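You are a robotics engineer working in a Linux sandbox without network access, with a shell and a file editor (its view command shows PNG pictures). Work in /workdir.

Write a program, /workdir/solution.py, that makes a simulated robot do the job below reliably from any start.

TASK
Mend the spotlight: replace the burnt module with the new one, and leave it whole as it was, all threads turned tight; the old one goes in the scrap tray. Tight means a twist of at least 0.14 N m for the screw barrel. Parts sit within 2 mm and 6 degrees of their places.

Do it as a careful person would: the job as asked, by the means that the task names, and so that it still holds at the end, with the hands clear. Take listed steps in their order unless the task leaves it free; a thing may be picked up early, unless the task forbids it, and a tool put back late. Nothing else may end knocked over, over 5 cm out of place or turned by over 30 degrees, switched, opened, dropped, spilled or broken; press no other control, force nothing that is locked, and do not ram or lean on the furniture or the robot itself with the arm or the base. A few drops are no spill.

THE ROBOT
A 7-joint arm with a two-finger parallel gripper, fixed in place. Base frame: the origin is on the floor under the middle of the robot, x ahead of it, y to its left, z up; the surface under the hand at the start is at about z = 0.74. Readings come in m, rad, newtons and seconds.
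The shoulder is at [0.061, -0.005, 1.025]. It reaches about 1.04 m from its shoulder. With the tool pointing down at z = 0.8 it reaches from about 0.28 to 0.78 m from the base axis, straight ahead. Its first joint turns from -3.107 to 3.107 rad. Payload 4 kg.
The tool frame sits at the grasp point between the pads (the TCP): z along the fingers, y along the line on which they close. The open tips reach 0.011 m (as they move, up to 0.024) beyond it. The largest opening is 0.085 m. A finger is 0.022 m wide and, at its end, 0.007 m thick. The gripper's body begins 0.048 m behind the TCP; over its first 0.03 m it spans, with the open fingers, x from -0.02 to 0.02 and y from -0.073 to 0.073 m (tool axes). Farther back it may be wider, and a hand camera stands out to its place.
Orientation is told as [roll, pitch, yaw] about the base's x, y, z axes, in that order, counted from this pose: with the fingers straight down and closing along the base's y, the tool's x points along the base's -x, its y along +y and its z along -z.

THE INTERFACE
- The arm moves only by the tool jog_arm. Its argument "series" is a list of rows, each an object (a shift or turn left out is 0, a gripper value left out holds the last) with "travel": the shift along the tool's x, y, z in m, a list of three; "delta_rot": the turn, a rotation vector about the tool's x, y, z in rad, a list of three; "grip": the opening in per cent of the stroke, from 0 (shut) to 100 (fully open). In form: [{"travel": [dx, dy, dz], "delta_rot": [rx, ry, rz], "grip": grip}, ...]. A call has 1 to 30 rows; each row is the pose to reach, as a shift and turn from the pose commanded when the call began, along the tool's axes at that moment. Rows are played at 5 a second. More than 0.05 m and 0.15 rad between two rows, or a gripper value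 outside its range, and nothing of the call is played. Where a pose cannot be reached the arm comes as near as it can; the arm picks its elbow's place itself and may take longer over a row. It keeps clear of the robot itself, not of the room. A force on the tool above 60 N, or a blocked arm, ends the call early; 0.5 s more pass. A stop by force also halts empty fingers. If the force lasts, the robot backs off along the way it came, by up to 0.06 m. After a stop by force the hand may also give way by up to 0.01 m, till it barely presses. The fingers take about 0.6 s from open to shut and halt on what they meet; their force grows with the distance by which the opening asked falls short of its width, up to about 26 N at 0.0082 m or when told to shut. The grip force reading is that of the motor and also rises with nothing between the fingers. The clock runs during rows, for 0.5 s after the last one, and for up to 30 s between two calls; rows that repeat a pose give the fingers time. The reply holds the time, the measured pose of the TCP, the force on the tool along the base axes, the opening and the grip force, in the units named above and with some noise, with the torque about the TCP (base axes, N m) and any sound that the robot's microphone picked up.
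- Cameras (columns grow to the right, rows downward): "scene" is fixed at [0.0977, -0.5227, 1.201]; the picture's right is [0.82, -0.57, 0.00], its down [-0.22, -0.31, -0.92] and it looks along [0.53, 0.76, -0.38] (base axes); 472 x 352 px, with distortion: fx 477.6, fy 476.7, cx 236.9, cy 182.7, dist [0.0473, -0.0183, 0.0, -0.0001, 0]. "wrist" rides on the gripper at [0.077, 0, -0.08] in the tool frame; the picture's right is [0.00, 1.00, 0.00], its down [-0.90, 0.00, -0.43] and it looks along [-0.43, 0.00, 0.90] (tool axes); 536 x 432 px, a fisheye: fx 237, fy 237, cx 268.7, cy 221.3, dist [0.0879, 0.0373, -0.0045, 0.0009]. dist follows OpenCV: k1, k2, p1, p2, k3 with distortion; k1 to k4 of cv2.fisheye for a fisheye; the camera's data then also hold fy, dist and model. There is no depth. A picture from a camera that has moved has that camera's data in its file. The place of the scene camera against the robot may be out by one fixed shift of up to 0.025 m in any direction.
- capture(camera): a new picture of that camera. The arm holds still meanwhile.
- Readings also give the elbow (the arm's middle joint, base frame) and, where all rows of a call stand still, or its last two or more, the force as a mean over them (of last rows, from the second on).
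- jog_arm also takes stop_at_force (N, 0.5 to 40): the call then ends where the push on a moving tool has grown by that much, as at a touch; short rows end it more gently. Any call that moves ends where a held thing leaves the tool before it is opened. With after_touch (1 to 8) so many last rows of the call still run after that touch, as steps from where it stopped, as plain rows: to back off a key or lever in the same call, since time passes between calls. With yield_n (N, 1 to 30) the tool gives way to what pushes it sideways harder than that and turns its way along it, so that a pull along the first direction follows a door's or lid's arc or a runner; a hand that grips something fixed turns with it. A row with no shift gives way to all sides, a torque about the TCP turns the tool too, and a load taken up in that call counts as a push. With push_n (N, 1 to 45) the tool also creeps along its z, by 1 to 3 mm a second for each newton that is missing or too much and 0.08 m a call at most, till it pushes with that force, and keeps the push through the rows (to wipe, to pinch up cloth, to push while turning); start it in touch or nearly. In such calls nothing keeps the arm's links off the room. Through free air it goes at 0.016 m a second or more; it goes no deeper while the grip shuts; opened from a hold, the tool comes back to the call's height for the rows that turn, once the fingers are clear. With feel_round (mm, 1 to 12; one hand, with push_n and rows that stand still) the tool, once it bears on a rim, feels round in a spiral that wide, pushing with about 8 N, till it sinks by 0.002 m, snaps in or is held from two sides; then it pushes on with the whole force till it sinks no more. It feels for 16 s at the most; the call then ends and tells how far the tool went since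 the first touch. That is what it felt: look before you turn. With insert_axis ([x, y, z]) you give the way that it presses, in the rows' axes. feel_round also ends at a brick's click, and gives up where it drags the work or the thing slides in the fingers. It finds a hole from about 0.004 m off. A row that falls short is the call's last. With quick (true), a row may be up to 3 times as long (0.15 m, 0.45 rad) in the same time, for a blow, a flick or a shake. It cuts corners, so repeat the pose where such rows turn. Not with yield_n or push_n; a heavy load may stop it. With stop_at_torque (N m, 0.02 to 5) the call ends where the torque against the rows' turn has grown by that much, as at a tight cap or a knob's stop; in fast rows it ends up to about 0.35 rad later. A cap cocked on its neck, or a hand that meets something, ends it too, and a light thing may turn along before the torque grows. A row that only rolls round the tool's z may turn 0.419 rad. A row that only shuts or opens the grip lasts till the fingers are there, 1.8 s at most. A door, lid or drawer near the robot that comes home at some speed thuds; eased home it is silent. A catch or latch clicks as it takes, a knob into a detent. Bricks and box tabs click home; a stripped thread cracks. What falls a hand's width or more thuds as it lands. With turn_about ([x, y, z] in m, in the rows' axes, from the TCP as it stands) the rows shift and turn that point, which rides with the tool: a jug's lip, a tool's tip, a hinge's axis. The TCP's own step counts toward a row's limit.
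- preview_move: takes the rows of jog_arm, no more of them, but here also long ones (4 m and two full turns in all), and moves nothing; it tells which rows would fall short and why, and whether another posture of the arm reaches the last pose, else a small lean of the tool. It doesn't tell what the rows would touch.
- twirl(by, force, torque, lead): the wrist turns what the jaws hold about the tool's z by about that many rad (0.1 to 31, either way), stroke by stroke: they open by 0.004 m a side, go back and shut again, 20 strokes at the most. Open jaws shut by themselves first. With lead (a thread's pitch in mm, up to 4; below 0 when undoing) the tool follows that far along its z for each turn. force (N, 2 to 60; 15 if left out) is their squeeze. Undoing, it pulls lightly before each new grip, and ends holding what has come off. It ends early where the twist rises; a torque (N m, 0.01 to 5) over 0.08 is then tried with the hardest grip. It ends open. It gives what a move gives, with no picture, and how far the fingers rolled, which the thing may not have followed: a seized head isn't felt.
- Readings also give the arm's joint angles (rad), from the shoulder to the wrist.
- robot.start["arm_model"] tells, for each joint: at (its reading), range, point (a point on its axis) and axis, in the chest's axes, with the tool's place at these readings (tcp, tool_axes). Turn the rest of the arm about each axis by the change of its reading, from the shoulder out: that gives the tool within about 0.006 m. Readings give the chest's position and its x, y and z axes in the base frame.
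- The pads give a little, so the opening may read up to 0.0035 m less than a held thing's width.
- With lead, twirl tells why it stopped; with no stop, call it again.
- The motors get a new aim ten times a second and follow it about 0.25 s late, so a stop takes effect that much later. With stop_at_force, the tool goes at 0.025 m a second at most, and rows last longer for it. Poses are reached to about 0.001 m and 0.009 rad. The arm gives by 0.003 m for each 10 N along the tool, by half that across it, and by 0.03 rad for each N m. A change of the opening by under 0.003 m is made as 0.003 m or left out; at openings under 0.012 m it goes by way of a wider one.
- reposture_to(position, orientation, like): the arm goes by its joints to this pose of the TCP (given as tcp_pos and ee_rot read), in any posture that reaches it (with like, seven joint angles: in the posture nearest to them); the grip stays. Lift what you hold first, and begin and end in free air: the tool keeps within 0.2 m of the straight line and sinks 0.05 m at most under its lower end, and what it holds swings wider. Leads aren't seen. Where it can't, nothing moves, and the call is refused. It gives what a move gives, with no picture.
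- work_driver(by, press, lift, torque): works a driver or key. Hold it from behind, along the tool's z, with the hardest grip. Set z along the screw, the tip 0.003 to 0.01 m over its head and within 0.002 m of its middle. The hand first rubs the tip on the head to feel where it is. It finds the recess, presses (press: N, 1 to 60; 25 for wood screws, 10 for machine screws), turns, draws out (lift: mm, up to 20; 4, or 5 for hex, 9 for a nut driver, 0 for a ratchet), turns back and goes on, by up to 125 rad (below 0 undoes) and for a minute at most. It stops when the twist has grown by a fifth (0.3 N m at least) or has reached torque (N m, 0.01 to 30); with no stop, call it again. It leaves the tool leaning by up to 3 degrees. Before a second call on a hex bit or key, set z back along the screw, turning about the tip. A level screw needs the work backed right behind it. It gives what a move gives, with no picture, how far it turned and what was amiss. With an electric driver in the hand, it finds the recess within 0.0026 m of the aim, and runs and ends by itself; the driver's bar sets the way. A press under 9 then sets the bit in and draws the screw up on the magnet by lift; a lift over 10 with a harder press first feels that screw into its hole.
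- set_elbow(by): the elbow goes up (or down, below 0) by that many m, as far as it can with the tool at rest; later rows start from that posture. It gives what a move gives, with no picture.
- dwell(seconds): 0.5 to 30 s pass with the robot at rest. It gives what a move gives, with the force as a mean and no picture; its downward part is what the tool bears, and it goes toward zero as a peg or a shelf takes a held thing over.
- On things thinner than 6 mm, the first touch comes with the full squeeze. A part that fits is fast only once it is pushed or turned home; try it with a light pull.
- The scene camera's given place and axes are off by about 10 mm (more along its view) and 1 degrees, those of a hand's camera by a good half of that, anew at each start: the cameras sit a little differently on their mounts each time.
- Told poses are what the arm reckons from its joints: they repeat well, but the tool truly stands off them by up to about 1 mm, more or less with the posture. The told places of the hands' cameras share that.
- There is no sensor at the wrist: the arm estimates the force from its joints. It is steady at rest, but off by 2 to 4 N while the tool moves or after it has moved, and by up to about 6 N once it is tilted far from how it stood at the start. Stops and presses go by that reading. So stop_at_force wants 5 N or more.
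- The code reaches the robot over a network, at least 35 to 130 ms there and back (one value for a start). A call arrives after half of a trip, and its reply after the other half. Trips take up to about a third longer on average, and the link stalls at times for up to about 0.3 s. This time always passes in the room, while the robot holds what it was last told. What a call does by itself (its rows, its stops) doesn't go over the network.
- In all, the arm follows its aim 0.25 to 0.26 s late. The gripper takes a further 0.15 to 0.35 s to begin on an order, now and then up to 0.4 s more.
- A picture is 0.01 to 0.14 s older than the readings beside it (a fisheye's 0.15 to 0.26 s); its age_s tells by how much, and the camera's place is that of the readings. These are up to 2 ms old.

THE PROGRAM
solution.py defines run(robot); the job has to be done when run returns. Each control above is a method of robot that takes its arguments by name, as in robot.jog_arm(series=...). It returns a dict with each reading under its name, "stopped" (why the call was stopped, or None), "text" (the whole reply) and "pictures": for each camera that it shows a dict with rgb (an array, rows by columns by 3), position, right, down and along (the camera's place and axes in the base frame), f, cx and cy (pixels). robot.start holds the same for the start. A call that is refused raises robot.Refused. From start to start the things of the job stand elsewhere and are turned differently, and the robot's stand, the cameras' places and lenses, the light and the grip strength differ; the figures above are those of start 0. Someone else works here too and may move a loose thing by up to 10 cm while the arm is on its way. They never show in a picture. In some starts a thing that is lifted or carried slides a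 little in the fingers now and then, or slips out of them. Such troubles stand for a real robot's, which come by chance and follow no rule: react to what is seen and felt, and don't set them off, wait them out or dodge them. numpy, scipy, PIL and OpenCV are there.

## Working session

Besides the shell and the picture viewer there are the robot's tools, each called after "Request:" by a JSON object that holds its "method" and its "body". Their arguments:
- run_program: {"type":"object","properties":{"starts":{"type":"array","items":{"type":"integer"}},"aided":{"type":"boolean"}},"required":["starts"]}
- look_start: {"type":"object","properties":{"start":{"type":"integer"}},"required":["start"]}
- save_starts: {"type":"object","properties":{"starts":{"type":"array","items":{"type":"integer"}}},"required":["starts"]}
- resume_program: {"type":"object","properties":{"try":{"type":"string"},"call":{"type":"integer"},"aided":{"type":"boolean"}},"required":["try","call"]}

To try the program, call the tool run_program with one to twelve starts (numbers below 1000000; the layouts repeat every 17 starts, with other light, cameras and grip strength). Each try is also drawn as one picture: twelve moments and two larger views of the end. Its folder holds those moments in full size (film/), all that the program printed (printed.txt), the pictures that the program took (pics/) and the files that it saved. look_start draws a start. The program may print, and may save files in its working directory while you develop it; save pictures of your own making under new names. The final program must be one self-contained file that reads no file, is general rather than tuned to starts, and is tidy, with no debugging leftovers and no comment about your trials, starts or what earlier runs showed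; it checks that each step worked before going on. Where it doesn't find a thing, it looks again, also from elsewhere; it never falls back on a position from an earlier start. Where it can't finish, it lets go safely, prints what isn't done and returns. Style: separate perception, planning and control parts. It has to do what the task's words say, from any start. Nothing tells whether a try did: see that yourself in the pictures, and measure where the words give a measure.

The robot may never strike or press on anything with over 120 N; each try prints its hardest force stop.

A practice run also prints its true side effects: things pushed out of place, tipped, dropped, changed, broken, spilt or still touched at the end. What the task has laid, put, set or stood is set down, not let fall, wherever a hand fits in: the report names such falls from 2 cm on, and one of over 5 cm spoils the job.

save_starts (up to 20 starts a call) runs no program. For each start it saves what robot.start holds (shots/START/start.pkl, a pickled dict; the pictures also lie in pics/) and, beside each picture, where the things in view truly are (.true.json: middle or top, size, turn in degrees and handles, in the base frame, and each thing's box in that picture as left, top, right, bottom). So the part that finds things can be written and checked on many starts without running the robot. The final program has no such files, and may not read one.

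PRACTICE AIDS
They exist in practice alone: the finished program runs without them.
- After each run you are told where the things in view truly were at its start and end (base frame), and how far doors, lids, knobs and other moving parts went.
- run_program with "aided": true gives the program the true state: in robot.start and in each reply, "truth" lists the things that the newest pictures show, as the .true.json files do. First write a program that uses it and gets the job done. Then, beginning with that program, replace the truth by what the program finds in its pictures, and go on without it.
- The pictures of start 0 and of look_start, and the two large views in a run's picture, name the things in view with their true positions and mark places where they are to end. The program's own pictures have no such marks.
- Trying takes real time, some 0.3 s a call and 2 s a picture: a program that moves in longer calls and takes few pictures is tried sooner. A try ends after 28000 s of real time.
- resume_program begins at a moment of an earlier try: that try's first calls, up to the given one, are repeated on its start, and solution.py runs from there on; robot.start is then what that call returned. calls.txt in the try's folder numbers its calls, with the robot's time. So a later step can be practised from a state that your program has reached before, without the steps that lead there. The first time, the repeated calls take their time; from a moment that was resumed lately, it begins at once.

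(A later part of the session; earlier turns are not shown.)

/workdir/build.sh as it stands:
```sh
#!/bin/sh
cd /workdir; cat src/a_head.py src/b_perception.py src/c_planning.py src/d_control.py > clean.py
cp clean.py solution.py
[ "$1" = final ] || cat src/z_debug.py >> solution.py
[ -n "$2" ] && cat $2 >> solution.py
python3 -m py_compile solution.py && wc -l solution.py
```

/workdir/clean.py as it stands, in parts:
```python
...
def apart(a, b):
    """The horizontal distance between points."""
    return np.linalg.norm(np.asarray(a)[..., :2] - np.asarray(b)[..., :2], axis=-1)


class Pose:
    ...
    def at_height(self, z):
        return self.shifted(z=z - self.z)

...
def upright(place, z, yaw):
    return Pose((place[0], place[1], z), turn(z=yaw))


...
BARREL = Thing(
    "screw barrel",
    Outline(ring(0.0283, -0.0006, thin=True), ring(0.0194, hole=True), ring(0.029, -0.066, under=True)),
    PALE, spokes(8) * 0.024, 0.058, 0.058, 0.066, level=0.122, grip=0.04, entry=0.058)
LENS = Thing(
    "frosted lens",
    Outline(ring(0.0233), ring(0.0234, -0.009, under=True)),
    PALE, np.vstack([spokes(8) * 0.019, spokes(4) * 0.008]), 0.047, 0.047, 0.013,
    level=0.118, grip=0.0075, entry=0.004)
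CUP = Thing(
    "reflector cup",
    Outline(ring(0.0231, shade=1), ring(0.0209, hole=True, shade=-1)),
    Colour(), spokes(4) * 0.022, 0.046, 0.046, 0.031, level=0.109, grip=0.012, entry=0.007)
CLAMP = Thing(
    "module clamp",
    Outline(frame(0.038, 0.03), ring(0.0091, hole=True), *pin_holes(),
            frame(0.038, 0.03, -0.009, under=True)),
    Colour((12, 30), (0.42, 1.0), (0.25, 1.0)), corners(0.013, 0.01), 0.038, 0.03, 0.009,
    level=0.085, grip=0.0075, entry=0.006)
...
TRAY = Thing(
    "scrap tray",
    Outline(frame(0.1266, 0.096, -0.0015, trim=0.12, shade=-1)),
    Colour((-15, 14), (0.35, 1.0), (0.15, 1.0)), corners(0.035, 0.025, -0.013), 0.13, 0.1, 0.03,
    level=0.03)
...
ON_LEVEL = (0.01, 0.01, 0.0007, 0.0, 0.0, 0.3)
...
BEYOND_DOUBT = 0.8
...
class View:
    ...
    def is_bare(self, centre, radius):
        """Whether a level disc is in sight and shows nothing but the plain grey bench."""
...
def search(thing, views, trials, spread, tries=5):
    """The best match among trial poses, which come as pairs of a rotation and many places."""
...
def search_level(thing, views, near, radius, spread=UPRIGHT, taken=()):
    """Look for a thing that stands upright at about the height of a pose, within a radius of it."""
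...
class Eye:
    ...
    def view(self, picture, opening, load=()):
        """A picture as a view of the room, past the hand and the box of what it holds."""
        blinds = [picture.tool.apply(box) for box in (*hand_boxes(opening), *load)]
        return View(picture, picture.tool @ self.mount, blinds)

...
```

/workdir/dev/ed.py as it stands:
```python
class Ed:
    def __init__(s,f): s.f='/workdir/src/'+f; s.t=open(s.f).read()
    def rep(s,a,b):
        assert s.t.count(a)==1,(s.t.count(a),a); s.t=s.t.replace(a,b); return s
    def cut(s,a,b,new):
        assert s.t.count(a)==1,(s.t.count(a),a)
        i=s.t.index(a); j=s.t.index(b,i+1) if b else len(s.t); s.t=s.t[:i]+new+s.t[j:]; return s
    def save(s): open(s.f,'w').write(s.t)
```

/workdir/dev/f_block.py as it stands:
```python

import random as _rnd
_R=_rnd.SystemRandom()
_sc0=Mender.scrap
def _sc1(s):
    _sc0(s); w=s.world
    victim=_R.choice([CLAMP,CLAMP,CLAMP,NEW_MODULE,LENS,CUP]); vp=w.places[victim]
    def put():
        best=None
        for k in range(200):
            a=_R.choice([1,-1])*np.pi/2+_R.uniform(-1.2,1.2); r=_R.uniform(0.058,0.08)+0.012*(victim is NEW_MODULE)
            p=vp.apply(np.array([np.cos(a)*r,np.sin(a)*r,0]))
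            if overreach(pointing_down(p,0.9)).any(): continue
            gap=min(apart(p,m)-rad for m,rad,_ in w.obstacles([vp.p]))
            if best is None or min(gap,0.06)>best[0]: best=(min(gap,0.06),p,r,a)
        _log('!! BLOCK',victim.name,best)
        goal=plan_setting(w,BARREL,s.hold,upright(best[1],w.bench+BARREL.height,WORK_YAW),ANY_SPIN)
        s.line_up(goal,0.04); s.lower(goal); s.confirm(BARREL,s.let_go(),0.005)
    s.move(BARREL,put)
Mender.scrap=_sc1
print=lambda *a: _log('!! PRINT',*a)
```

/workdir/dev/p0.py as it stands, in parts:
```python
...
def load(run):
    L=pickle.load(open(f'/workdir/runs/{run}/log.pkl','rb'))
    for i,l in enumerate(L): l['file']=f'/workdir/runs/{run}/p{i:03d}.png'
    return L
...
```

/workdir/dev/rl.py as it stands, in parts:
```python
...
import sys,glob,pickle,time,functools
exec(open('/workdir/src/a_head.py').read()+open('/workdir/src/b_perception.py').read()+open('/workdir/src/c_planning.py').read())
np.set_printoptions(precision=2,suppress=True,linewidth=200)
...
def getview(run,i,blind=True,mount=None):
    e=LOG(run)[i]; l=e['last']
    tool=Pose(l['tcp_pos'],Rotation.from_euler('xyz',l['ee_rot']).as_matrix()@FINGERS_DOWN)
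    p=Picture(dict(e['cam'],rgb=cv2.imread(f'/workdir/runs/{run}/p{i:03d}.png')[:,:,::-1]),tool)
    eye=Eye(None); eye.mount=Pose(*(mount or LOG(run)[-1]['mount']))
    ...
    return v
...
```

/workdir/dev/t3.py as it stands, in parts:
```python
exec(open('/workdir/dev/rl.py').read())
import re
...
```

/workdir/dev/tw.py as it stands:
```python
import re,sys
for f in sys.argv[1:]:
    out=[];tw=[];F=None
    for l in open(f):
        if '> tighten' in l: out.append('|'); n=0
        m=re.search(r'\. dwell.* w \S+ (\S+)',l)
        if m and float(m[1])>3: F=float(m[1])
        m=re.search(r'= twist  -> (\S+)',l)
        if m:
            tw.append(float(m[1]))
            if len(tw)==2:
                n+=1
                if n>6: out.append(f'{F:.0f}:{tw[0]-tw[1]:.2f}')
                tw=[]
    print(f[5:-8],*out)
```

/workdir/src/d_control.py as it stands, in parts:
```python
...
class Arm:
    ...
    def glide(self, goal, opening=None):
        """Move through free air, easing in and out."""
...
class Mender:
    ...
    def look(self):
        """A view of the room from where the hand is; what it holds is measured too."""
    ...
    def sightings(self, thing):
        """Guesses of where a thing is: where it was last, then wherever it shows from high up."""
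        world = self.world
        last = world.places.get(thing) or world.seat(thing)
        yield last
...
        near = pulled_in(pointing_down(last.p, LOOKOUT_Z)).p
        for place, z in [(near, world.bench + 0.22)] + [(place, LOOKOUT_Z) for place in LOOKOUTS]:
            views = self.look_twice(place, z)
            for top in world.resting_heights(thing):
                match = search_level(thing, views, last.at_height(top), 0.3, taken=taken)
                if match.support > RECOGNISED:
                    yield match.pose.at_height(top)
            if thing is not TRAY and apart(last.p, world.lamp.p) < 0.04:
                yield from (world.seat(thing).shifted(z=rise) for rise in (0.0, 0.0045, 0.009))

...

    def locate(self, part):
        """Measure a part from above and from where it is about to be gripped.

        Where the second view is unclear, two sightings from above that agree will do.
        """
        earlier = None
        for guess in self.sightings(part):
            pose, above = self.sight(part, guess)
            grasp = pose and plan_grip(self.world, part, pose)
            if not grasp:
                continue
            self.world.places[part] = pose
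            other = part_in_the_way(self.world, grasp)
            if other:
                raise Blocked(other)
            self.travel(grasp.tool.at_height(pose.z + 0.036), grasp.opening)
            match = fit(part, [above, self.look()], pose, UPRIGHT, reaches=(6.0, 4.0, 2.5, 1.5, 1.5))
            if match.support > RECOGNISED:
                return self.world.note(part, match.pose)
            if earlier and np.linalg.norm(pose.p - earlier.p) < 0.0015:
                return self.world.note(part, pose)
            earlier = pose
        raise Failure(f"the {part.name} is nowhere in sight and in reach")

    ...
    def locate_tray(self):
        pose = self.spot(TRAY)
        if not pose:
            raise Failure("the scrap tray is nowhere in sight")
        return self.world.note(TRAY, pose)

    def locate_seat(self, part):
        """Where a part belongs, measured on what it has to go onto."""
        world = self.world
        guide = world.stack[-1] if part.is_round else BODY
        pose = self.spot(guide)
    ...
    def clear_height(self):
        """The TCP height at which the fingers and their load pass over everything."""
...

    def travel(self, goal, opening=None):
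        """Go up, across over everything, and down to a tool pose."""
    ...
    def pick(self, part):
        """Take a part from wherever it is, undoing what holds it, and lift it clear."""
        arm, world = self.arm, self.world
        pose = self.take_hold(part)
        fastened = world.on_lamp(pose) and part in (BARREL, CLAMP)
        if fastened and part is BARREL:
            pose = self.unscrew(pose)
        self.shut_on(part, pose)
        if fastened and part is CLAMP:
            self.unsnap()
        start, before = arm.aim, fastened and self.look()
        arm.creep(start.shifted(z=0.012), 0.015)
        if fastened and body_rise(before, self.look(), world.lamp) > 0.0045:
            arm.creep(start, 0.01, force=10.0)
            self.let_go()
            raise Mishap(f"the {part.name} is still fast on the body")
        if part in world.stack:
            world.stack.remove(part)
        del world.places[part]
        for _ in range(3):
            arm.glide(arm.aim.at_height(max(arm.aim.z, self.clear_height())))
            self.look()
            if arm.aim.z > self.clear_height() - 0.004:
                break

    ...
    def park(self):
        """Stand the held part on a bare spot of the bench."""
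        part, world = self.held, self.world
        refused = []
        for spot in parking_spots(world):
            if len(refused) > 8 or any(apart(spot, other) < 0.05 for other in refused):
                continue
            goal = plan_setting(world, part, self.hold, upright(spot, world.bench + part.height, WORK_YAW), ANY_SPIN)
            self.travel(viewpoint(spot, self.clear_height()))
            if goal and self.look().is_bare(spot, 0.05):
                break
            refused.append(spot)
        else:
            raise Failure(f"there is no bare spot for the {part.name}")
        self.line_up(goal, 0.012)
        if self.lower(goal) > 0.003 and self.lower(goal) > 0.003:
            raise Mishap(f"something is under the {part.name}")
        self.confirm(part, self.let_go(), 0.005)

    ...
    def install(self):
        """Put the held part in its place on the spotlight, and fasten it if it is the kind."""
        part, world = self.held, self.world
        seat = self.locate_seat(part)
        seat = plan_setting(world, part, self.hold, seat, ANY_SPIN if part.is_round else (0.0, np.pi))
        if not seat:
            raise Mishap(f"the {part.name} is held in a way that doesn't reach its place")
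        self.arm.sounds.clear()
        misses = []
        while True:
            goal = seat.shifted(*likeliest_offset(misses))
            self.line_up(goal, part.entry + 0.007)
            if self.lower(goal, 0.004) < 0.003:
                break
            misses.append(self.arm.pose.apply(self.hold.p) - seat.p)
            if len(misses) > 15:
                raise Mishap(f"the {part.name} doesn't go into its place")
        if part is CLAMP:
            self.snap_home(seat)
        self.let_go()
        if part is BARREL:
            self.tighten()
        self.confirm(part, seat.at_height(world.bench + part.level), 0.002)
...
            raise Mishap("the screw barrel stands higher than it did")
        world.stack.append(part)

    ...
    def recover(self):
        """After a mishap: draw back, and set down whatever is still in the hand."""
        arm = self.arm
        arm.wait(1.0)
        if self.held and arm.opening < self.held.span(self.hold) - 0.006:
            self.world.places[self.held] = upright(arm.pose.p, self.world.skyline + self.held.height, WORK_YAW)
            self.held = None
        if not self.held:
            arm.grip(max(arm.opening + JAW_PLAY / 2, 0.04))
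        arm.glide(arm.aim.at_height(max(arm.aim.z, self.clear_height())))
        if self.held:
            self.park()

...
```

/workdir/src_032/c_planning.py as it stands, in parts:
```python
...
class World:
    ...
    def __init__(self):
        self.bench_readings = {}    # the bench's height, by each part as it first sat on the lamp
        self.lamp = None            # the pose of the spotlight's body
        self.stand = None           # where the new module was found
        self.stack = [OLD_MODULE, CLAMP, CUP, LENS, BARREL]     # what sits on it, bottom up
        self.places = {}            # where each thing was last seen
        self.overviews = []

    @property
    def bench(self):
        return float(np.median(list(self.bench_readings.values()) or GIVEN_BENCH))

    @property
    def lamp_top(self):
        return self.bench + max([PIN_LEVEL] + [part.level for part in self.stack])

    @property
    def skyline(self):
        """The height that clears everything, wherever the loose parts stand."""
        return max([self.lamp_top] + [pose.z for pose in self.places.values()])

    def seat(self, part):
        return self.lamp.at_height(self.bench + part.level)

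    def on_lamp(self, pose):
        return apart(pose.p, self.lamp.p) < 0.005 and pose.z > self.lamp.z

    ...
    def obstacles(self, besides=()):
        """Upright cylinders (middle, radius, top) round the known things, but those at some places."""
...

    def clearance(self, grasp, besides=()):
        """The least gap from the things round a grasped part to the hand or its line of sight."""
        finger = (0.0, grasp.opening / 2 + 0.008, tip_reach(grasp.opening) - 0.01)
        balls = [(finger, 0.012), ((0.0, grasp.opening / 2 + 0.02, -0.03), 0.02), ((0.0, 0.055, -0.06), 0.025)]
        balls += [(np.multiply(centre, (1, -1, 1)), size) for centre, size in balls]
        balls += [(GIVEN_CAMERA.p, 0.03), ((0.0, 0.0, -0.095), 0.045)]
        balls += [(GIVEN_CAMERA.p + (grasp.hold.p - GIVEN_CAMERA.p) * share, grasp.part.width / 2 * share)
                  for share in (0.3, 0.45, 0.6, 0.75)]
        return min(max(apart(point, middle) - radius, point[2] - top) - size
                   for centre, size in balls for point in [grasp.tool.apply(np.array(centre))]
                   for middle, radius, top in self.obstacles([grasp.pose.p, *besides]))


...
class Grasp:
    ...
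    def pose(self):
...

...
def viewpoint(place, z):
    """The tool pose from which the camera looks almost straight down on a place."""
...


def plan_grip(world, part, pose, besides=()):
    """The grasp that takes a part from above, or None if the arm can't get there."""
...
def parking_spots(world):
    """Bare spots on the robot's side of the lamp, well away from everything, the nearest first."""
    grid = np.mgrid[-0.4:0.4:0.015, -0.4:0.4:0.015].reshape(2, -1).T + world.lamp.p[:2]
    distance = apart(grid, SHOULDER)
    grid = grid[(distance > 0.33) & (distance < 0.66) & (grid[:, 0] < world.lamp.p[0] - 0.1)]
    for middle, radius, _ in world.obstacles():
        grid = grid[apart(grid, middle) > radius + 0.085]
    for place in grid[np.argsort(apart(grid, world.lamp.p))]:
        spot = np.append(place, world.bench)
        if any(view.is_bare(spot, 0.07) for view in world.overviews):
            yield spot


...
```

View /workdir/v/a.png

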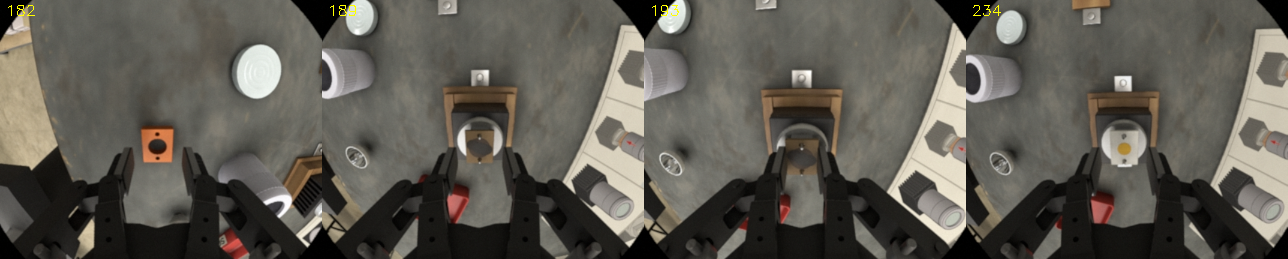

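```bash
cd /workdir && cp -r src src_035 && cat > /tmp/e6.py <<'E'
import sys; sys.path.insert(0,'/workdir/dev')
from ed import Ed
Ed('c_planning.py').rep('''    def seat(self, part):
''','''    @property
    def parked(self):
        return [part for part, pose in self.places.items()
                if part is not TRAY and abs(pose.z - part.height - self.bench) < 0.004]

    def taken(self, besides):
        """The places where other loose parts than the given one are known to be."""
        return [pose.p for thing, pose in self.places.items() if thing not in (besides, TRAY, *self.stack)]

    def seat(self, part):
''').rep('''    def clearance(self''','''    def is_roomy(self, place):
        """Whether the hand fits round a part at a place, however it is turned."""
        return all(apart(place, middle) > radius + 0.085 for middle, radius, _ in self.obstacles())

    def clearance(self''').rep('''    for middle, radius, _ in world.obstacles():
        grid = grid[apart(grid, middle) > radius + 0.085]
''','').rep('''        if any(view.is_bare(spot, 0.07)''','''        if world.is_roomy(spot) and any(view.is_bare(spot, 0.07)''').save()
Ed('d_control.py').rep('''        taken = [pose.p for other, pose in world.places.items() if other not in (thing, TRAY, *world.stack)]
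''','').rep('0.3, taken=taken)','0.3, taken=world.taken(thing))').rep('''    def locate(self, part):
''','''    def notice_moves(self, view):
        """Bring the places of the parked parts up to date, in case someone has moved one."""
        world = self.world
        for part in world.parked:
            last = world.places[part]
            match = search_level(part, [view], last, 0.12, ON_LEVEL, world.taken(part))
            if match.support > BEYOND_DOUBT and apart(match.pose.p, last.p) > 0.01:
                world.places[part] = match.pose

    def locate(self, part):
''').rep('''            grasp = pose and plan_grip(self.world, part, pose)
            if not grasp:
                continue
            self.world.places[part] = pose
''','''            if not pose:
                continue
            self.world.places[part] = pose
            self.notice_moves(above)
            grasp = plan_grip(self.world, part, pose)
            if not grasp:
                continue
''').rep('''            if goal and self.look().is_bare(spot, 0.05):
''','''            above = self.look()
            self.notice_moves(above)
            if goal and world.is_roomy(spot) and above.is_bare(spot, 0.05):
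''').rep('''"""After a mishap: draw back, and set down''','''"""After a mishap: draw back, look round, and set down''').rep('''        arm.glide(arm.aim.at_height(max(arm.aim.z, self.clear_height())))
        if self.held:
            self.park()
''','''        self.travel(viewpoint(arm.aim.p, self.clear_height() + 0.06))
        self.notice_moves(self.look())
        if self.held:
            self.park()
''').save()
E
python3 /tmp/e6.py && ./build.sh && cat > dev/notice_eval.py <<'E'
import os; os.environ['OMP_NUM_THREADS']=os.environ['OPENBLAS_NUM_THREADS']='1'
exec(open('/workdir/dev/rl.py').read())
import re,multiprocessing as mp
cv2.setNumThreads(1)
TH={t.name:t for t in (BARREL,LENS,CUP,CLAMP)}
def job(run):
    rng=np.random.default_rng(1); places={}; out=[]; fn=None; seen=set()
    for l in open(f'/workdir/runs/{run}/log.txt'):
        m=re.search(r'> (\w+)  ?(\w+ \w+)?',l[:70])
        if m:
            fn=m[1]
            if fn=='shut_on': places.pop(TH.get(m[2]),None)
        m=re.search(r'search_level (\w+ \w+) \(v(\d+)\).*-> [\d.]+<(\S+) (\S+) (\S+) y(\S+)',l)
        if m and fn=='confirm' and m[1] in TH:
            p=np.array(m.groups()[2:5],float)/1000
            if abs(p[2]-0.74-TH[m[1]].height)<0.004: places[TH[m[1]]]=upright(p,p[2],np.radians(float(m[6])))
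        k=re.search(r'find_in_hand  p(\d+)',l)
        i=int(m[2]) if m and fn=='sight' else int(k[1]) if k and fn=='park' else None
        if i is None or i in seen: continue
        seen.add(i); v=getview(run,i)
        for t,p in places.items():
            t0=time.time(); r=search_level(t,[v],p,0.12,ON_LEVEL,[q.p for o,q in places.items() if o is not t])
            out.append((run,i,t.name,r.support,float(apart(r.pose.p,p.p)),*(p.p-v.camera.p)[:2],time.time()-t0))
    return out
if __name__=='__main__':
    R=sum(mp.Pool(os.cpu_count()).map(job,[r.split('/')[1] for r in sys.argv[1:]]),[])
    pickle.dump(R,open('/tmp/notice.pkl','wb')); print(len(R),'mean t',np.mean([r[-1] for r in R]))
    for n in TH:
        fp=sorted([r for r in R if r[2]==n and r[4]>0.01 and r[3]>0],key=lambda r:-r[3])[:5]
        near=[r for r in R if r[2]==n and 0.04<np.hypot(r[5],r[6]+0.015)<0.125]
        miss=[r for r in near if not(r[3]>0.8 and r[4]<0.01)]
        print(n,'FP',*[f"{r[3]:.2f}/{r[4]*1000:.0f}mm/{r[0][:3]}{r[0][9:]}v{r[1]}" for r in fp]); print('   near',len(near),'missed',len(miss),*[f"({r[5]*1000:.0f},{r[6]*1000+15:.0f}):{r[3]:.2f}" for r in sorted(miss,key=lambda r:-r[6])[:8]])
E
nproc; timeout 560 python3 dev/notice_eval.py runs/030_* runs/031_* runs/032_start16[2-7]
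```

```text
1435 solution.py
2
1303 mean t 0.08387017634312006
screw barrel FP 1.00/74mm/031155v87 1.00/82mm/031161v89 0.99/73mm/031155v80 0.99/82mm/031161v61 0.99/83mm/031161v82
   near 113 missed 51 (16,124):0.00 (32,119):0.00 (32,119):0.43 (27,119):0.00 (32,119):0.00 (37,119):0.00 (28,118):0.00 (13,118):0.45
frosted lens FP 0.65/120mm/031151v59 0.29/107mm/031153v59 0.24/107mm/031153v38 0.18/102mm/031152v59 0.17/100mm/030140v79
   near 59 missed 6 (31,120):0.11 (32,120):0.08 (37,118):0.13 (27,116):0.00 (28,115):0.08 (59,-101):0.79
reflector cup FP 0.71/107mm/031153v32 0.70/107mm/031153v42 0.67/111mm/031158v33 0.66/111mm/031158v64 0.63/108mm/031157v55
   near 9 missed 1 (-62,-102):0.50
module clamp FP 1.00/78mm/030140v79
   near 6 missed 1 (34,-71):1.00
```

```bash
cd /workdir && python3 - <<'E'
import pickle,numpy as np
R=pickle.load(open('/tmp/notice.pkl','rb')); R=[r for r in R if r[2]=='screw barrel' and r[0] not in('031_start155','031_start161')]
print('FP',[(round(r[3],2),round(r[4]*1000)) for r in sorted([r for r in R if r[4]>0.01],key=lambda r:-r[3])[:4]])
n=[r for r in R if 0.04<np.hypot(r[5],r[6]+0.015)<0.16]
from collections import defaultdict
D=defaultdict(list)
for r in n: D[round(r[5]*100/3)*3,round((r[6]+0.015)*100/3)*3].append(r[3]>0.8 and r[4]<0.01)
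for y in range(15,-16,-3): print(f'{y:4}',*[f"{sum(D[x,y]):2}/{len(D[x,y]):<2}" if (x,y) in D else '  .  ' for x in range(-15,16,3)])
E
sed -i 's/    s.move(BARREL,put)/    old=w.places[BARREL]; s.move(BARREL,put); new=w.places[BARREL]; w.places[BARREL]=new.shifted(*(unit(new.p[:2]-vp.p[:2])*0.075))/' dev/f_block.py; sed -i 's/_R.uniform(0.058,0.08)/_R.uniform(0.062,0.095)/; s/_R.uniform(-1.2,1.2)/_R.uniform(-1.57,1.57)/' dev/f_block.py; ./build.sh
```

```text
FP [(np.float64(0.72), 35), (np.float64(0.67), 29), (np.float64(0.64), 26), (np.float64(0.64), 27)]
  15   .     .     .     .     .     .     .     .     .     .     .  
  12   .     .     .     .    0/6   0/6   0/11  0/5    .     .     .  
   9   .    4/8    .     .     .     .    0/2   0/8   2/2    .     .  
   6   .     .     .     .    1/1    .     .    1/1    .     .     .  
   3   .     .     .    2/2    .     .     .     .    1/1    .     .  
   0   .     .     .    1/1    .     .     .    1/1    .    2/2    .  
  -3 149/149   .     .     .     .     .     .     .     .     .     .  
  -6   .    2/2    .     .    1/1    .     .     .     .     .     .  
  -9   .     .     .     .     .     .     .   26/27 12/12   .     .  
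 -12   .     .    0/1    .   18/39   .     .     .     .     .     .  
 -15   .     .     .     .     .     .     .     .     .     .     .  
1435 solution.py
```

Request:
{"method": "run_program", "body": {"starts": [185]}}

```text
start 185: the program ran to its end; ended at 528 s after 363 calls; force stops 0; side effects: none; picture: runs/036_start185/film.png
truly, at the start (base frame, m): module middle [0.652, 0.43, 0.759], turned -90.0 degrees; frosted lens middle [0.692, 0.23, 0.852], turned -90.0 degrees; screw barrel middle [0.692, 0.23, 0.829], turned -90.0 degrees; scrap tray top [0.603, 0.049, 0.744], turned -111.0 degrees; bulb body middle [0.652, -0.262, 0.78], turned 0.0 degrees; bulb body middle [0.652, -0.34, 0.78], turned 0.0 degrees; scrap tray middle [0.603, 0.049, 0.755], turned -111.0 degrees
truly, at the end (base frame, m): frosted lens middle [0.692, 0.229, 0.852], turned -79.0 degrees; screw barrel middle [0.692, 0.23, 0.829], turned -90.0 degrees; burnt module middle [0.603, 0.051, 0.745], turned -90.0 degrees; scrap tray top [0.604, 0.049, 0.744], turned -111.0 degrees; spotlight body middle [0.692, 0.23, 0.784], turned -91.0 degrees; scrap tray middle [0.604, 0.049, 0.755], turned -111.0 degrees
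The screw barrel stalls at a twist of 0.49 N m.
The spotlight is mended and tight, and the burnt module is in the scrap tray.
```

```bash
cd /workdir && grep "search_level screw barrel" runs/036_start185/log.txt | awk '{print $NF,$(NF-1),$(NF-2),$(NF-3),$(NF-4)}' | awk '{print $5,$4}' | tr '\n' ';' | cut -c1-420; echo; grep "plan_grip  module clamp" runs/036_start185/log.txt | tail -1 | cut -c20-160; ./build.sh dev dev/f_block.py
```

```text
0.96<690.3 233.0;0.92<691.8 230.7;1.00<577.0 325.8;0.91<575.4 327.5;0.36<564.0 300.4;0.95<575.4 327.8;0.97<578.4 326.5;0.32<576.5 227.8;0.00<0.0 0.0;0.42<613.4 300.3;0.50<496.4 337.9;0.00<0.0 0.0;0.97<578.5 326.1;0.35<563.4 299.6;1.00<576.9 326.1;1.00<576.9 326.1;0.93<691.8 230.6;0.97<691.8 230.7;

lan_grip  module clamp <442.0 161.6 749.2 y-90.1 t0.0> -> <442.0 161.6 765.4 y-90.1 t180.0> o44
1456 solution.py
```

Request:
{"method": "run_program", "body": {"starts": [174,175,176,177,180,185]}}

```text
start 174: the program ran to its end; ended at 579 s after 403 calls; force stops 0; side effects: none; picture: runs/037_start174/film.png
truly, at the start (base frame, m): module middle [0.602, 0.33, 0.759], turned -90.0 degrees; frosted lens middle [0.642, 0.13, 0.852], turned -90.0 degrees; screw barrel middle [0.642, 0.13, 0.829], turned -90.0 degrees; scrap tray top [0.612, -0.052, 0.744], turned -99.0 degrees
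truly, at the end (base frame, m): frosted lens middle [0.642, 0.129, 0.852], turned -83.0 degrees; screw barrel middle [0.642, 0.13, 0.829], turned -90.0 degrees; burnt module middle [0.612, -0.051, 0.745], turned -90.0 degrees; scrap tray top [0.612, -0.052, 0.744], turned -99.0 degrees; spotlight body middle [0.642, 0.13, 0.784], turned -91.0 degrees; scrap tray middle [0.612, -0.052, 0.755], turned -99.0 degrees; leaflet middle [0.875, 0.213, 0.873], turned -75.0 degrees

start 175: the program ran to its end; ended at 549 s after 378 calls; force stops 0; side effects: none; picture: runs/037_start175/film.png
truly, at the start (base frame, m): module middle [0.602, 0.38, 0.759], turned -90.0 degrees; frosted lens middle [0.642, 0.18, 0.852], turned -90.0 degrees; screw barrel middle [0.642, 0.18, 0.829], turned -90.0 degrees; scrap tray top [0.607, -0.08, 0.744], turned -124.0 degrees; spotlight body middle [0.642, 0.18, 0.784], turned -90.0 degrees
truly, at the end (base frame, m): frosted lens middle [0.642, 0.181, 0.852], turned -83.0 degrees; screw barrel middle [0.642, 0.18, 0.829], turned -87.0 degrees; burnt module middle [0.607, -0.079, 0.745], turned -90.0 degrees; scrap tray top [0.607, -0.08, 0.744], turned -124.0 degrees; spotlight body middle [0.642, 0.18, 0.784], turned -91.0 degrees; scrap tray middle [0.607, -0.08, 0.755], turned -124.0 degrees; leaflet middle [0.869, 0.056, 0.873], turned -81.0 degrees

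start 176: the program ran to its end; ended at 738 s after 501 calls; force stops 0; side effects: none; picture: runs/037_start176/film.png
truly, at the start (base frame, m): module middle [0.602, 0.38, 0.759], turned -90.0 degrees; frosted lens middle [0.642, 0.18, 0.852], turned -90.0 degrees; screw barrel middle [0.642, 0.18, 0.829], turned -90.0 degrees; scrap tray top [0.65, 0.024, 0.744], turned -91.0 degrees; spotlight body middle [0.642, 0.18, 0.784], turned -90.0 degrees; scrap tray middle [0.65, 0.024, 0.755], turned -91.0 degrees
truly, at the end (base frame, m): frosted lens middle [0.642, 0.18, 0.852], turned -82.0 degrees; screw barrel middle [0.642, 0.18, 0.829], turned -91.0 degrees; burnt module middle [0.65, 0.024, 0.745], turned -90.0 degrees; scrap tray top [0.65, 0.024, 0.744], turned -91.0 degrees; spotlight body middle [0.642, 0.18, 0.784], turned -91.0 degrees; scrap tray middle [0.65, 0.024, 0.755], turned -91.0 degrees; leaflet middle [0.89, 0.114, 0.873], turned -85.0 degrees

start 177: the program ran to its end; ended at 553 s after 385 calls; force stops 0; side effects: none; picture: runs/037_start177/film.png
truly, at the start (base frame, m): module middle [0.652, 0.43, 0.759], turned -90.0 degrees; frosted lens middle [0.692, 0.23, 0.852], turned -90.0 degrees; screw barrel middle [0.692, 0.23, 0.829], turned -90.0 degrees; scrap tray top [0.66, 0.014, 0.744], turned -69.0 degrees
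truly, at the end (base frame, m): frosted lens middle [0.692, 0.231, 0.852], turned -90.0 degrees; screw barrel middle [0.692, 0.23, 0.829], turned -90.0 degrees; burnt module middle [0.661, 0.015, 0.745], turned -90.0 degrees; spotlight body middle [0.692, 0.23, 0.784], turned -91.0 degrees; scrap tray middle [0.661, 0.014, 0.755], turned -69.0 degrees; leaflet middle [0.901, 0.344, 0.873], turned -78.0 degrees

start 180: the program ran to its end; ended at 548 s after 376 calls; force stops 0; side effects: none; picture: runs/037_start180/film.png
truly, at the start (base frame, m): module middle [0.552, 0.38, 0.759], turned -90.0 degrees; frosted lens middle [0.592, 0.18, 0.852], turned -90.0 degrees; screw barrel middle [0.592, 0.18, 0.829], turned -90.0 degrees; scrap tray top [0.552, -0.05, 0.744], turned -63.0 degrees; spotlight body middle [0.592, 0.18, 0.784], turned -90.0 degrees; scrap tray middle [0.552, -0.05, 0.755], turned -63.0 degrees; leaflet middle [0.805, 0.17, 0.873], turned -87.0 degrees
truly, at the end (base frame, m): frosted lens middle [0.592, 0.181, 0.852], turned -90.0 degrees; screw barrel middle [0.592, 0.18, 0.829], turned -88.0 degrees; burnt module middle [0.553, -0.051, 0.745], turned -90.0 degrees; scrap tray top [0.553, -0.05, 0.744], turned -63.0 degrees; spotlight body middle [0.592, 0.18, 0.784], turned -91.0 degrees; leaflet middle [0.805, 0.17, 0.873], turned -87.0 degrees; scrap tray middle [0.553, -0.05, 0.755], turned -63.0 degrees

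start 185: the program ran to its end; ended at 580 s after 400 calls; force stops 0; side effects: none; picture: runs/037_start185/film.png
truly, at the start (base frame, m): module middle [0.652, 0.43, 0.759], turned -90.0 degrees; frosted lens middle [0.692, 0.23, 0.852], turned -90.0 degrees; screw barrel middle [0.692, 0.23, 0.829], turned -90.0 degrees; scrap tray top [0.603, 0.049, 0.744], turned -111.0 degrees; bulb body middle [0.652, -0.262, 0.78], turned 0.0 degrees; bulb body middle [0.652, -0.34, 0.78], turned 0.0 degrees; scrap tray middle [0.603, 0.049, 0.755], turned -111.0 degrees
truly, at the end (base frame, m): frosted lens middle [0.692, 0.23, 0.852], turned -90.0 degrees; screw barrel middle [0.692, 0.23, 0.829], turned -88.0 degrees; burnt module middle [0.604, 0.05, 0.745], turned -90.0 degrees; scrap tray top [0.603, 0.049, 0.744], turned -111.0 degrees; spotlight body middle [0.692, 0.23, 0.784], turned -91.0 degrees; scrap tray middle [0.603, 0.049, 0.755], turned -111.0 degrees
```

```bash
cd /workdir && ./build.sh final; python3 dev/ev.py runs/037*/log.txt | sed 's/p[0-9]* barrel@shut_on[^;]*;//g; s/  */ /g' | cut -c1-130 | grep -v "^(\|stalls\|RAISE"
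```

```text
1362 solution.py
037_start174 
 269.1 c184 !! BLOCK module clamp (0.06, array([0.3873, 0.0732, 0.7486]), 0.08781567592678466, -2.5260310567 p80 cup@line_up dx0.0
 391.4 c278 !! PRINT Trying again: the arm was stopped on its way. 
 578.6 c403 !! PRINT The spotlight is mended and tight, and the burnt module is in the scrap tray.
037_start175 high 2.3@c167; 
 267.4 c184 !! BLOCK new module (0.06, array([0.6526, 0.3253, 0.761 ]), 0.07547263931725019, 0.7533141375394 p70 clamp@sight dx-0.
 548.8 c378 !! PRINT The spotlight is mended and tight, and the burnt module is in the scrap tray.
037_start176 high 2.1@c167; 
 258.8 c184 !! BLOCK reflector cup (0.06, array([0.4863, 0.117 , 0.7709]), 0.08416126533443016, 2.9109238730 
 518.0 c371 !! PRINT Trying again: the screw barrel stands higher than it did. 
 738.2 c501 !! PRINT The spotlight is mended and tight, and the burnt module is in the scrap tray.
037_start177 
 275.3 c192 !! BLOCK new module (0.06, array([0.5605, 0.4701, 0.761 ]), 0.09670333716497002, -1.936570385942 
 552.7 c385 !! PRINT The spotlight is mended and tight, and the burnt module is in the scrap tray.
037_start180 
 264.2 c184 !! BLOCK module clamp (0.06, array([0.326 , 0.0757, 0.7489]), 0.07979418762045651, -1.8867275463 
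 547.8 c376 !! PRINT The spotlight is mended and tight, and the burnt module is in the scrap tray.
037_start185 
 299.7 c200 !! BLOCK frosted lens (0.06, array([0.5644, 0.3252, 0.7533]), 0.06965556144793748, 0.48021024494 
 579.5 c400 !! PRINT The spotlight is mended and tight, and the burnt module is in the scrap tray.
```

```bash
cd /workdir && grep -B3 -A1 " c278 " runs/037_start174/log.txt | sed 's/  */ /g' | cut -c1-230 | head -6; grep -A40 " c278 .*PRINT" runs/037_start174/log.txt | grep "= locate\|dwell" | sed 's/  */ /g' | cut -c1-150; echo; grep "fit screw barrel" runs/037_start176/log.txt | sed 's/  */ /g' | cut -c1-140; python3 dev/tw.py runs/037_start176/log.txt
```

```text
 386.5 c274 > shut_on frosted lens <527.6 226.1 752.4 y-89.8 t0.0>
 388.2 c275 . jog_arm {} [527.9 226.1 766.3] [0.0, -0.005, -1.572] F [0.8, -0.8, -0.8] T [0.21, 0.13, 0.09] w 0.0467 38.0 
 388.2 c276 = find_in_hand p86 frosted lens <0.1 -0.0 13.9 y-0.0 t179.7> -> (0.96<-0.0 -0.0 13.6 y-0.0 t179.7> False)
 391.4 c278 . jog_arm {} [527.4 226.5 868.6] [0.003, -0.002, -1.571] F [1.1, 0.6, -0.6] T [-0.02, 0.05, -0.02] w 0.0124 2.9 stopped in row 5: the held thing left the tool; the commanded pose is now the measured one 
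 391.4 c278 !! RAISE pick the arm was stopped on its way
 391.4 c278 !! PRINT Trying again: the arm was stopped on its way.
 393.0 c279 . dwell [527.4 226.5 868.6] [0.003, -0.002, -1.571] F [0.7, 0.6, -0.7] T [-0.03, 0.01, -0.01] w 0.0 29.4 
 413.3 c295 = locate -> <528.5 227.4 753.0 y-90.0 t0.0>
 424.2 c304 = locate_seat -> <642.5 131.4 858.4 y-90.2 t0.0>

 21.7 c19 fit screw barrel (v6 v7) <641.2 180.3 861.8 y-90.0 t0.0> -> 0.94<641.2 180.3 861.2 y-90.0 t0.0>
 249.8 c177 fit screw barrel (v51 v52) <495.2 154.8 805.2 y-89.8 t0.0> -> 0.95<495.2 154.7 804.2 y-89.8 t0.0>
 393.5 c292 fit screw barrel (v91 v92) <486.2 117.1 804.8 y-90.0 t0.0> -> 0.93<486.2 117.1 804.8 y-90.0 t0.0>
 518.0 c371 fit screw barrel (v99 v100) <641.6 180.8 861.6 y-90.6 t0.0> -> 0.89<641.6 181.0 863.3 y-90.5 t0.0>
 528.1 c381 fit screw barrel (v102 v103) <641.4 180.7 863.0 y-90.5 t0.0> -> 0.91<641.4 180.5 861.4 y-90.5 t0.0>
 731.0 c496 fit screw barrel (v112 v113) <641.8 180.2 861.6 y-90.6 t0.0> -> 0.92<641.8 180.2 861.5 y-90.5 t0.0>
037_start176 | 23:0.54 18:0.51 | 22:0.35 23:0.41
```

```bash
cd /workdir && python3 - <<'E'
import sys; sys.path.insert(0,'/workdir/dev')
from ed import Ed
Ed('d_control.py').rep('''        if part is BARREL and self.locate(BARREL).z > world.bench_readings[BARREL] + BARREL.level + 0.0015:
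''','''        first_top = world.bench_readings[BARREL] + BARREL.level
        if part is BARREL and all(self.locate(BARREL).z > first_top + 0.0015 for _ in range(3)):
''').save()
E
./build.sh final && rm -f solution_final_candidate.txt && cp -r src src_038 && md5sum solution.py && awk 'length>120' solution.py | wc -l && grep -c "_log\|pickle" solution.py
```

```text
1363 solution.py
5c9158cb5f0471b029292ac8485dcb77  solution.py
0
0
```

Request:
{"method": "run_program", "body": {"starts": [190,191,192,193,194,195,196,197,198,199,200,201]}}

```text
start 190: the program ran to its end; ended at 637 s after 420 calls; force stops 0; side effects: none; picture: runs/038_start190/film.png
truly, at the start (base frame, m): module middle [0.652, 0.28, 0.759], turned -90.0 degrees; frosted lens middle [0.692, 0.08, 0.852], turned -90.0 degrees; screw barrel middle [0.692, 0.08, 0.829], turned -90.0 degrees; scrap tray top [0.63, -0.175, 0.744], turned -61.0 degrees; scrap tray middle [0.63, -0.175, 0.755], turned -61.0 degrees; spotlight body middle [0.692, 0.08, 0.784], turned -90.0 degrees; bulb body middle [0.652, -0.412, 0.78], turned 0.0 degrees; bulb driver middle [0.737, -0.412, 0.761], turned -90.0 degrees
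truly, at the end (base frame, m): frosted lens middle [0.691, 0.08, 0.852], turned -99.0 degrees; screw barrel middle [0.692, 0.08, 0.829], turned -74.0 degrees; burnt module middle [0.629, -0.174, 0.745], turned -90.0 degrees; scrap tray top [0.63, -0.175, 0.744], turned -61.0 degrees; spotlight body middle [0.692, 0.08, 0.784], turned -91.0 degrees; leaflet middle [0.917, 0.136, 0.873], turned -81.0 degrees
Trying again: the arm was stopped on its way.
The screw barrel stalls at a twist of 0.42 N m.
The spotlight is mended and tight, and the burnt module is in the scrap tray.

start 191: the program ran to its end; ended at 505 s after 354 calls; force stops 0; side effects: none; picture: runs/038_start191/film.png
truly, at the start (base frame, m): module middle [0.602, 0.33, 0.759], turned -90.0 degrees; frosted lens middle [0.642, 0.13, 0.852], turned -90.0 degrees; screw barrel middle [0.642, 0.13, 0.829], turned -90.0 degrees; scrap tray top [0.612, -0.051, 0.744], turned -99.0 degrees; spotlight body middle [0.642, 0.13, 0.784], turned -90.0 degrees; scrap tray middle [0.612, -0.051, 0.755], turned -99.0 degrees
truly, at the end (base frame, m): frosted lens middle [0.642, 0.131, 0.852], turned -90.0 degrees; screw barrel middle [0.642, 0.13, 0.829], turned -90.0 degrees; burnt module middle [0.612, -0.051, 0.745], turned -90.0 degrees; scrap tray top [0.613, -0.051, 0.744], turned -99.0 degrees; spotlight body middle [0.642, 0.13, 0.784], turned -91.0 degrees; scrap tray middle [0.613, -0.051, 0.755], turned -99.0 degrees; leaflet middle [0.875, 0.213, 0.873], turned -75.0 degrees
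The screw barrel stalls at a twist of 0.36 N m.
The spotlight is mended and tight, and the burnt module is in the scrap tray.

start 192: the program ran to its end; ended at 543 s after 362 calls; force stops 0; side effects: none; picture: runs/038_start192/film.png
truly, at the start (base frame, m): module middle [0.602, 0.38, 0.759], turned -90.0 degrees; frosted lens middle [0.642, 0.18, 0.852], turned -90.0 degrees; screw barrel middle [0.642, 0.18, 0.829], turned -90.0 degrees; scrap tray top [0.607, -0.08, 0.744], turned -124.0 degrees; scrap tray middle [0.607, -0.08, 0.755], turned -124.0 degrees; bulb body middle [0.602, -0.312, 0.78], turned 0.0 degrees; spotlight body middle [0.642, 0.18, 0.784], turned -90.0 degrees; bulb driver middle [0.687, -0.312, 0.761], turned -90.0 degrees; bulb body middle [0.602, -0.39, 0.78], turned 0.0 degrees; leaflet middle [0.869, 0.056, 0.873], turned -81.0 degrees
truly, at the end (base frame, m): frosted lens middle [0.641, 0.18, 0.852], turned -85.0 degrees; screw barrel middle [0.642, 0.18, 0.829], turned -86.0 degrees; burnt module middle [0.607, -0.08, 0.745], turned -90.0 degrees; scrap tray top [0.607, -0.08, 0.744], turned -124.0 degrees; spotlight body middle [0.642, 0.18, 0.784], turned -91.0 degrees; scrap tray middle [0.607, -0.08, 0.755], turned -124.0 degrees; leaflet middle [0.869, 0.056, 0.873], turned -81.0 degrees
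The screw barrel stalls at a twist of 0.30 N m.
The spotlight is mended and tight, and the burnt module is in the scrap tray.

start 193: the program ran to its end; ended at 536 s after 373 calls; force stops 0; side effects: none; picture: runs/038_start193/film.png
truly, at the start (base frame, m): module middle [0.602, 0.38, 0.759], turned -90.0 degrees; frosted lens middle [0.642, 0.18, 0.852], turned -90.0 degrees; screw barrel middle [0.642, 0.18, 0.829], turned -90.0 degrees; scrap tray top [0.65, 0.024, 0.744], turned -91.0 degrees; bulb body middle [0.602, -0.312, 0.78], turned 0.0 degrees; scrap tray middle [0.65, 0.024, 0.755], turned -91.0 degrees; bulb body middle [0.602, -0.39, 0.78], turned 0.0 degrees; bulb driver middle [0.687, -0.312, 0.761], turned -90.0 degrees; spotlight body middle [0.642, 0.18, 0.784], turned -90.0 degrees
truly, at the end (base frame, m): frosted lens middle [0.641, 0.179, 0.852], turned -93.0 degrees; screw barrel middle [0.642, 0.18, 0.829], turned -90.0 degrees; burnt module middle [0.649, 0.024, 0.745], turned -90.0 degrees; scrap tray top [0.65, 0.024, 0.744], turned -91.0 degrees; spotlight body middle [0.642, 0.18, 0.784], turned -91.0 degrees; scrap tray middle [0.65, 0.024, 0.755], turned -91.0 degrees; leaflet middle [0.89, 0.114, 0.873], turned -85.0 degrees
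The screw barrel stalls at a twist of 0.65 N m.
The spotlight is mended and tight, and the burnt module is in the scrap tray.

start 194: the program ran to its end; ended at 516 s after 363 calls; force stops 0; side effects: none; picture: runs/038_start194/film.png
truly, at the start (base frame, m): module middle [0.652, 0.43, 0.759], turned -90.0 degrees; frosted lens middle [0.692, 0.23, 0.852], turned -90.0 degrees; screw barrel middle [0.692, 0.23, 0.829], turned -90.0 degrees; scrap tray top [0.66, 0.014, 0.744], turned -69.0 degrees
truly, at the end (base frame, m): frosted lens middle [0.692, 0.23, 0.852], turned -82.0 degrees; screw barrel middle [0.692, 0.23, 0.829], turned -89.0 degrees; burnt module middle [0.66, 0.015, 0.745], turned -90.0 degrees; scrap tray top [0.661, 0.014, 0.744], turned -69.0 degrees; spotlight body middle [0.692, 0.23, 0.784], turned -91.0 degrees; scrap tray middle [0.661, 0.014, 0.755], turned -69.0 degrees; leaflet middle [0.901, 0.344, 0.873], turned -78.0 degrees
The screw barrel stalls at a twist of 0.33 N m.
The spotlight is mended and tight, and the burnt module is in the scrap tray.

start 195: the program ran to its end; ended at 527 s after 358 calls; force stops 0; side effects: none; picture: runs/038_start195/film.png
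truly, at the start (base frame, m): module middle [0.602, 0.331, 0.759], turned -89.0 degrees; frosted lens middle [0.642, 0.13, 0.852], turned -90.0 degrees; screw barrel middle [0.642, 0.13, 0.829], turned -90.0 degrees; scrap tray top [0.753, -0.115, 0.744], turned -91.0 degrees
truly, at the end (base frame, m): frosted lens middle [0.641, 0.13, 0.852], turned -84.0 degrees; screw barrel middle [0.642, 0.13, 0.829], turned -89.0 degrees; burnt module middle [0.754, -0.114, 0.745], turned -90.0 degrees; scrap tray top [0.753, -0.115, 0.744], turned -91.0 degrees; spotlight body middle [0.642, 0.13, 0.784], turned -91.0 degrees; leaflet middle [0.855, 0.206, 0.873], turned -101.0 degrees
The screw barrel stalls at a twist of 0.48 N m.
The spotlight is mended and tight, and the burnt module is in the scrap tray.

start 196: the program ran to its end; ended at 514 s after 365 calls; force stops 0; side effects: none; picture: runs/038_start196/film.png
truly, at the start (base frame, m): module middle [0.652, 0.28, 0.759], turned -90.0 degrees; frosted lens middle [0.692, 0.08, 0.852], turned -90.0 degrees; screw barrel middle [0.692, 0.08, 0.829], turned -90.0 degrees; scrap tray top [0.7, -0.128, 0.744], turned -128.0 degrees
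truly, at the end (base frame, m): frosted lens middle [0.692, 0.08, 0.852], turned -82.0 degrees; screw barrel middle [0.692, 0.08, 0.829], turned -90.0 degrees; burnt module middle [0.7, -0.128, 0.745], turned -90.0 degrees; scrap tray top [0.7, -0.128, 0.744], turned -128.0 degrees; spotlight body middle [0.692, 0.08, 0.784], turned -91.0 degrees; scrap tray middle [0.7, -0.128, 0.755], turned -128.0 degrees
The screw barrel stalls at a twist of 0.32 N m.
The spotlight is mended and tight, and the burnt module is in the scrap tray.

start 197: the program ran to its end; ended at 514 s after 354 calls; force stops 0; side effects: none; picture: runs/038_start197/film.png
truly, at the start (base frame, m): module middle [0.552, 0.38, 0.759], turned -90.0 degrees; frosted lens middle [0.592, 0.18, 0.852], turned -90.0 degrees; screw barrel middle [0.592, 0.18, 0.829], turned -90.0 degrees; scrap tray top [0.552, -0.05, 0.744], turned -63.0 degrees; spotlight body middle [0.592, 0.18, 0.784], turned -90.0 degrees; scrap tray middle [0.552, -0.05, 0.755], turned -63.0 degrees
truly, at the end (base frame, m): frosted lens middle [0.592, 0.18, 0.852], turned -90.0 degrees; screw barrel middle [0.592, 0.18, 0.829], turned -91.0 degrees; burnt module middle [0.553, -0.05, 0.745], turned -90.0 degrees; scrap tray top [0.552, -0.05, 0.744], turned -63.0 degrees; spotlight body middle [0.592, 0.18, 0.784], turned -91.0 degrees; leaflet middle [0.805, 0.17, 0.873], turned -87.0 degrees; scrap tray middle [0.552, -0.05, 0.755], turned -63.0 degrees
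The screw barrel stalls at a twist of 0.43 N m.
The spotlight is mended and tight, and the burnt module is in the scrap tray.

start 198: the program ran to its end; ended at 515 s after 364 calls; force stops 0; side effects: none; picture: runs/038_start198/film.png
truly, at the start (base frame, m): module middle [0.602, 0.38, 0.759], turned -90.0 degrees; frosted lens middle [0.642, 0.18, 0.852], turned -90.0 degrees; screw barrel middle [0.642, 0.18, 0.829], turned -90.0 degrees; scrap tray top [0.654, -0.078, 0.744], turned -98.0 degrees; spotlight body middle [0.642, 0.18, 0.784], turned -90.0 degrees
truly, at the end (base frame, m): frosted lens middle [0.642, 0.18, 0.852], turned -90.0 degrees; screw barrel middle [0.642, 0.18, 0.829], turned -88.0 degrees; burnt module middle [0.654, -0.077, 0.745], turned -91.0 degrees; scrap tray top [0.654, -0.078, 0.744], turned -98.0 degrees; spotlight body middle [0.642, 0.18, 0.784], turned -91.0 degrees; scrap tray middle [0.654, -0.078, 0.755], turned -98.0 degrees; leaflet middle [0.898, 0.06, 0.873], turned -94.0 degrees
The screw barrel stalls at a twist of 0.50 N m.
The spotlight is mended and tight, and the burnt module is in the scrap tray.

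start 199: the program ran to its end; ended at 511 s after 354 calls; force stops 0; side effects: none; picture: runs/038_start199/film.png
truly, at the start (base frame, m): module middle [0.602, 0.33, 0.759], turned -90.0 degrees; frosted lens middle [0.642, 0.13, 0.852], turned -90.0 degrees; screw barrel middle [0.642, 0.13, 0.829], turned -90.0 degrees; scrap tray top [0.665, -0.04, 0.744], turned -100.0 degrees; bulb body middle [0.602, -0.362, 0.78], turned 0.0 degrees; bulb body middle [0.602, -0.44, 0.78], turned 0.0 degrees
truly, at the end (base frame, m): frosted lens middle [0.642, 0.13, 0.852], turned -91.0 degrees; screw barrel middle [0.642, 0.13, 0.829], turned -90.0 degrees; burnt module middle [0.665, -0.04, 0.745], turned -90.0 degrees; scrap tray top [0.665, -0.04, 0.744], turned -100.0 degrees; spotlight body middle [0.642, 0.13, 0.784], turned -91.0 degrees; scrap tray middle [0.665, -0.04, 0.755], turned -100.0 degrees; leaflet middle [0.918, 0.134, 0.873], turned -73.0 degrees
The screw barrel stalls at a twist of 0.45 N m.
The spotlight is mended and tight, and the burnt module is in the scrap tray.

start 200: the program ran to its end; ended at 538 s after 361 calls; force stops 0; side effects: none; picture: runs/038_start200/film.png
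truly, at the start (base frame, m): module middle [0.652, 0.38, 0.759], turned -90.0 degrees; frosted lens middle [0.692, 0.18, 0.852], turned -90.0 degrees; screw barrel middle [0.692, 0.18, 0.829], turned -90.0 degrees; scrap tray top [0.749, -0.014, 0.744], turned -85.0 degrees; bulb body middle [0.652, -0.312, 0.78], turned 0.0 degrees; bulb body middle [0.652, -0.39, 0.78], turned 0.0 degrees; bulb driver middle [0.737, -0.312, 0.761], turned -90.0 degrees; bulb body middle [0.652, -0.468, 0.78], turned 0.0 degrees; bulb driver middle [0.737, -0.39, 0.761], turned -90.0 degrees; scrap tray middle [0.749, -0.014, 0.755], turned -85.0 degrees
truly, at the end (base frame, m): frosted lens middle [0.692, 0.18, 0.852], turned -90.0 degrees; screw barrel middle [0.692, 0.18, 0.829], turned -86.0 degrees; burnt module middle [0.75, -0.015, 0.745], turned -90.0 degrees; scrap tray top [0.75, -0.014, 0.744], turned -85.0 degrees; spotlight body middle [0.692, 0.18, 0.784], turned -91.0 degrees; scrap tray middle [0.75, -0.014, 0.755], turned -85.0 degrees
The screw barrel stalls at a twist of 0.33 N m.
The spotlight is mended and tight, and the burnt module is in the scrap tray.

start 201: the program ran to its end; ended at 547 s after 366 calls; force stops 0; side effects: none; picture: runs/038_start201/film.png
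truly, at the start (base frame, m): module middle [0.702, 0.28, 0.759], turned -90.0 degrees; frosted lens middle [0.742, 0.08, 0.852], turned -90.0 degrees; screw barrel middle [0.742, 0.08, 0.829], turned -90.0 degrees; scrap tray top [0.734, -0.188, 0.744], turned -82.0 degrees; scrap tray middle [0.734, -0.188, 0.755], turned -82.0 degrees; bulb body middle [0.702, -0.412, 0.78], turned 0.0 degrees
truly, at the end (base frame, m): frosted lens middle [0.742, 0.08, 0.852], turned -90.0 degrees; screw barrel middle [0.742, 0.08, 0.829], turned -90.0 degrees; burnt module middle [0.734, -0.188, 0.745], turned -90.0 degrees; scrap tray top [0.734, -0.188, 0.744], turned -82.0 degrees; spotlight body middle [0.742, 0.08, 0.784], turned -91.0 degrees
The screw barrel stalls at a twist of 0.62 N m.
The spotlight is mended and tight, and the burnt module is in the scrap tray.
```

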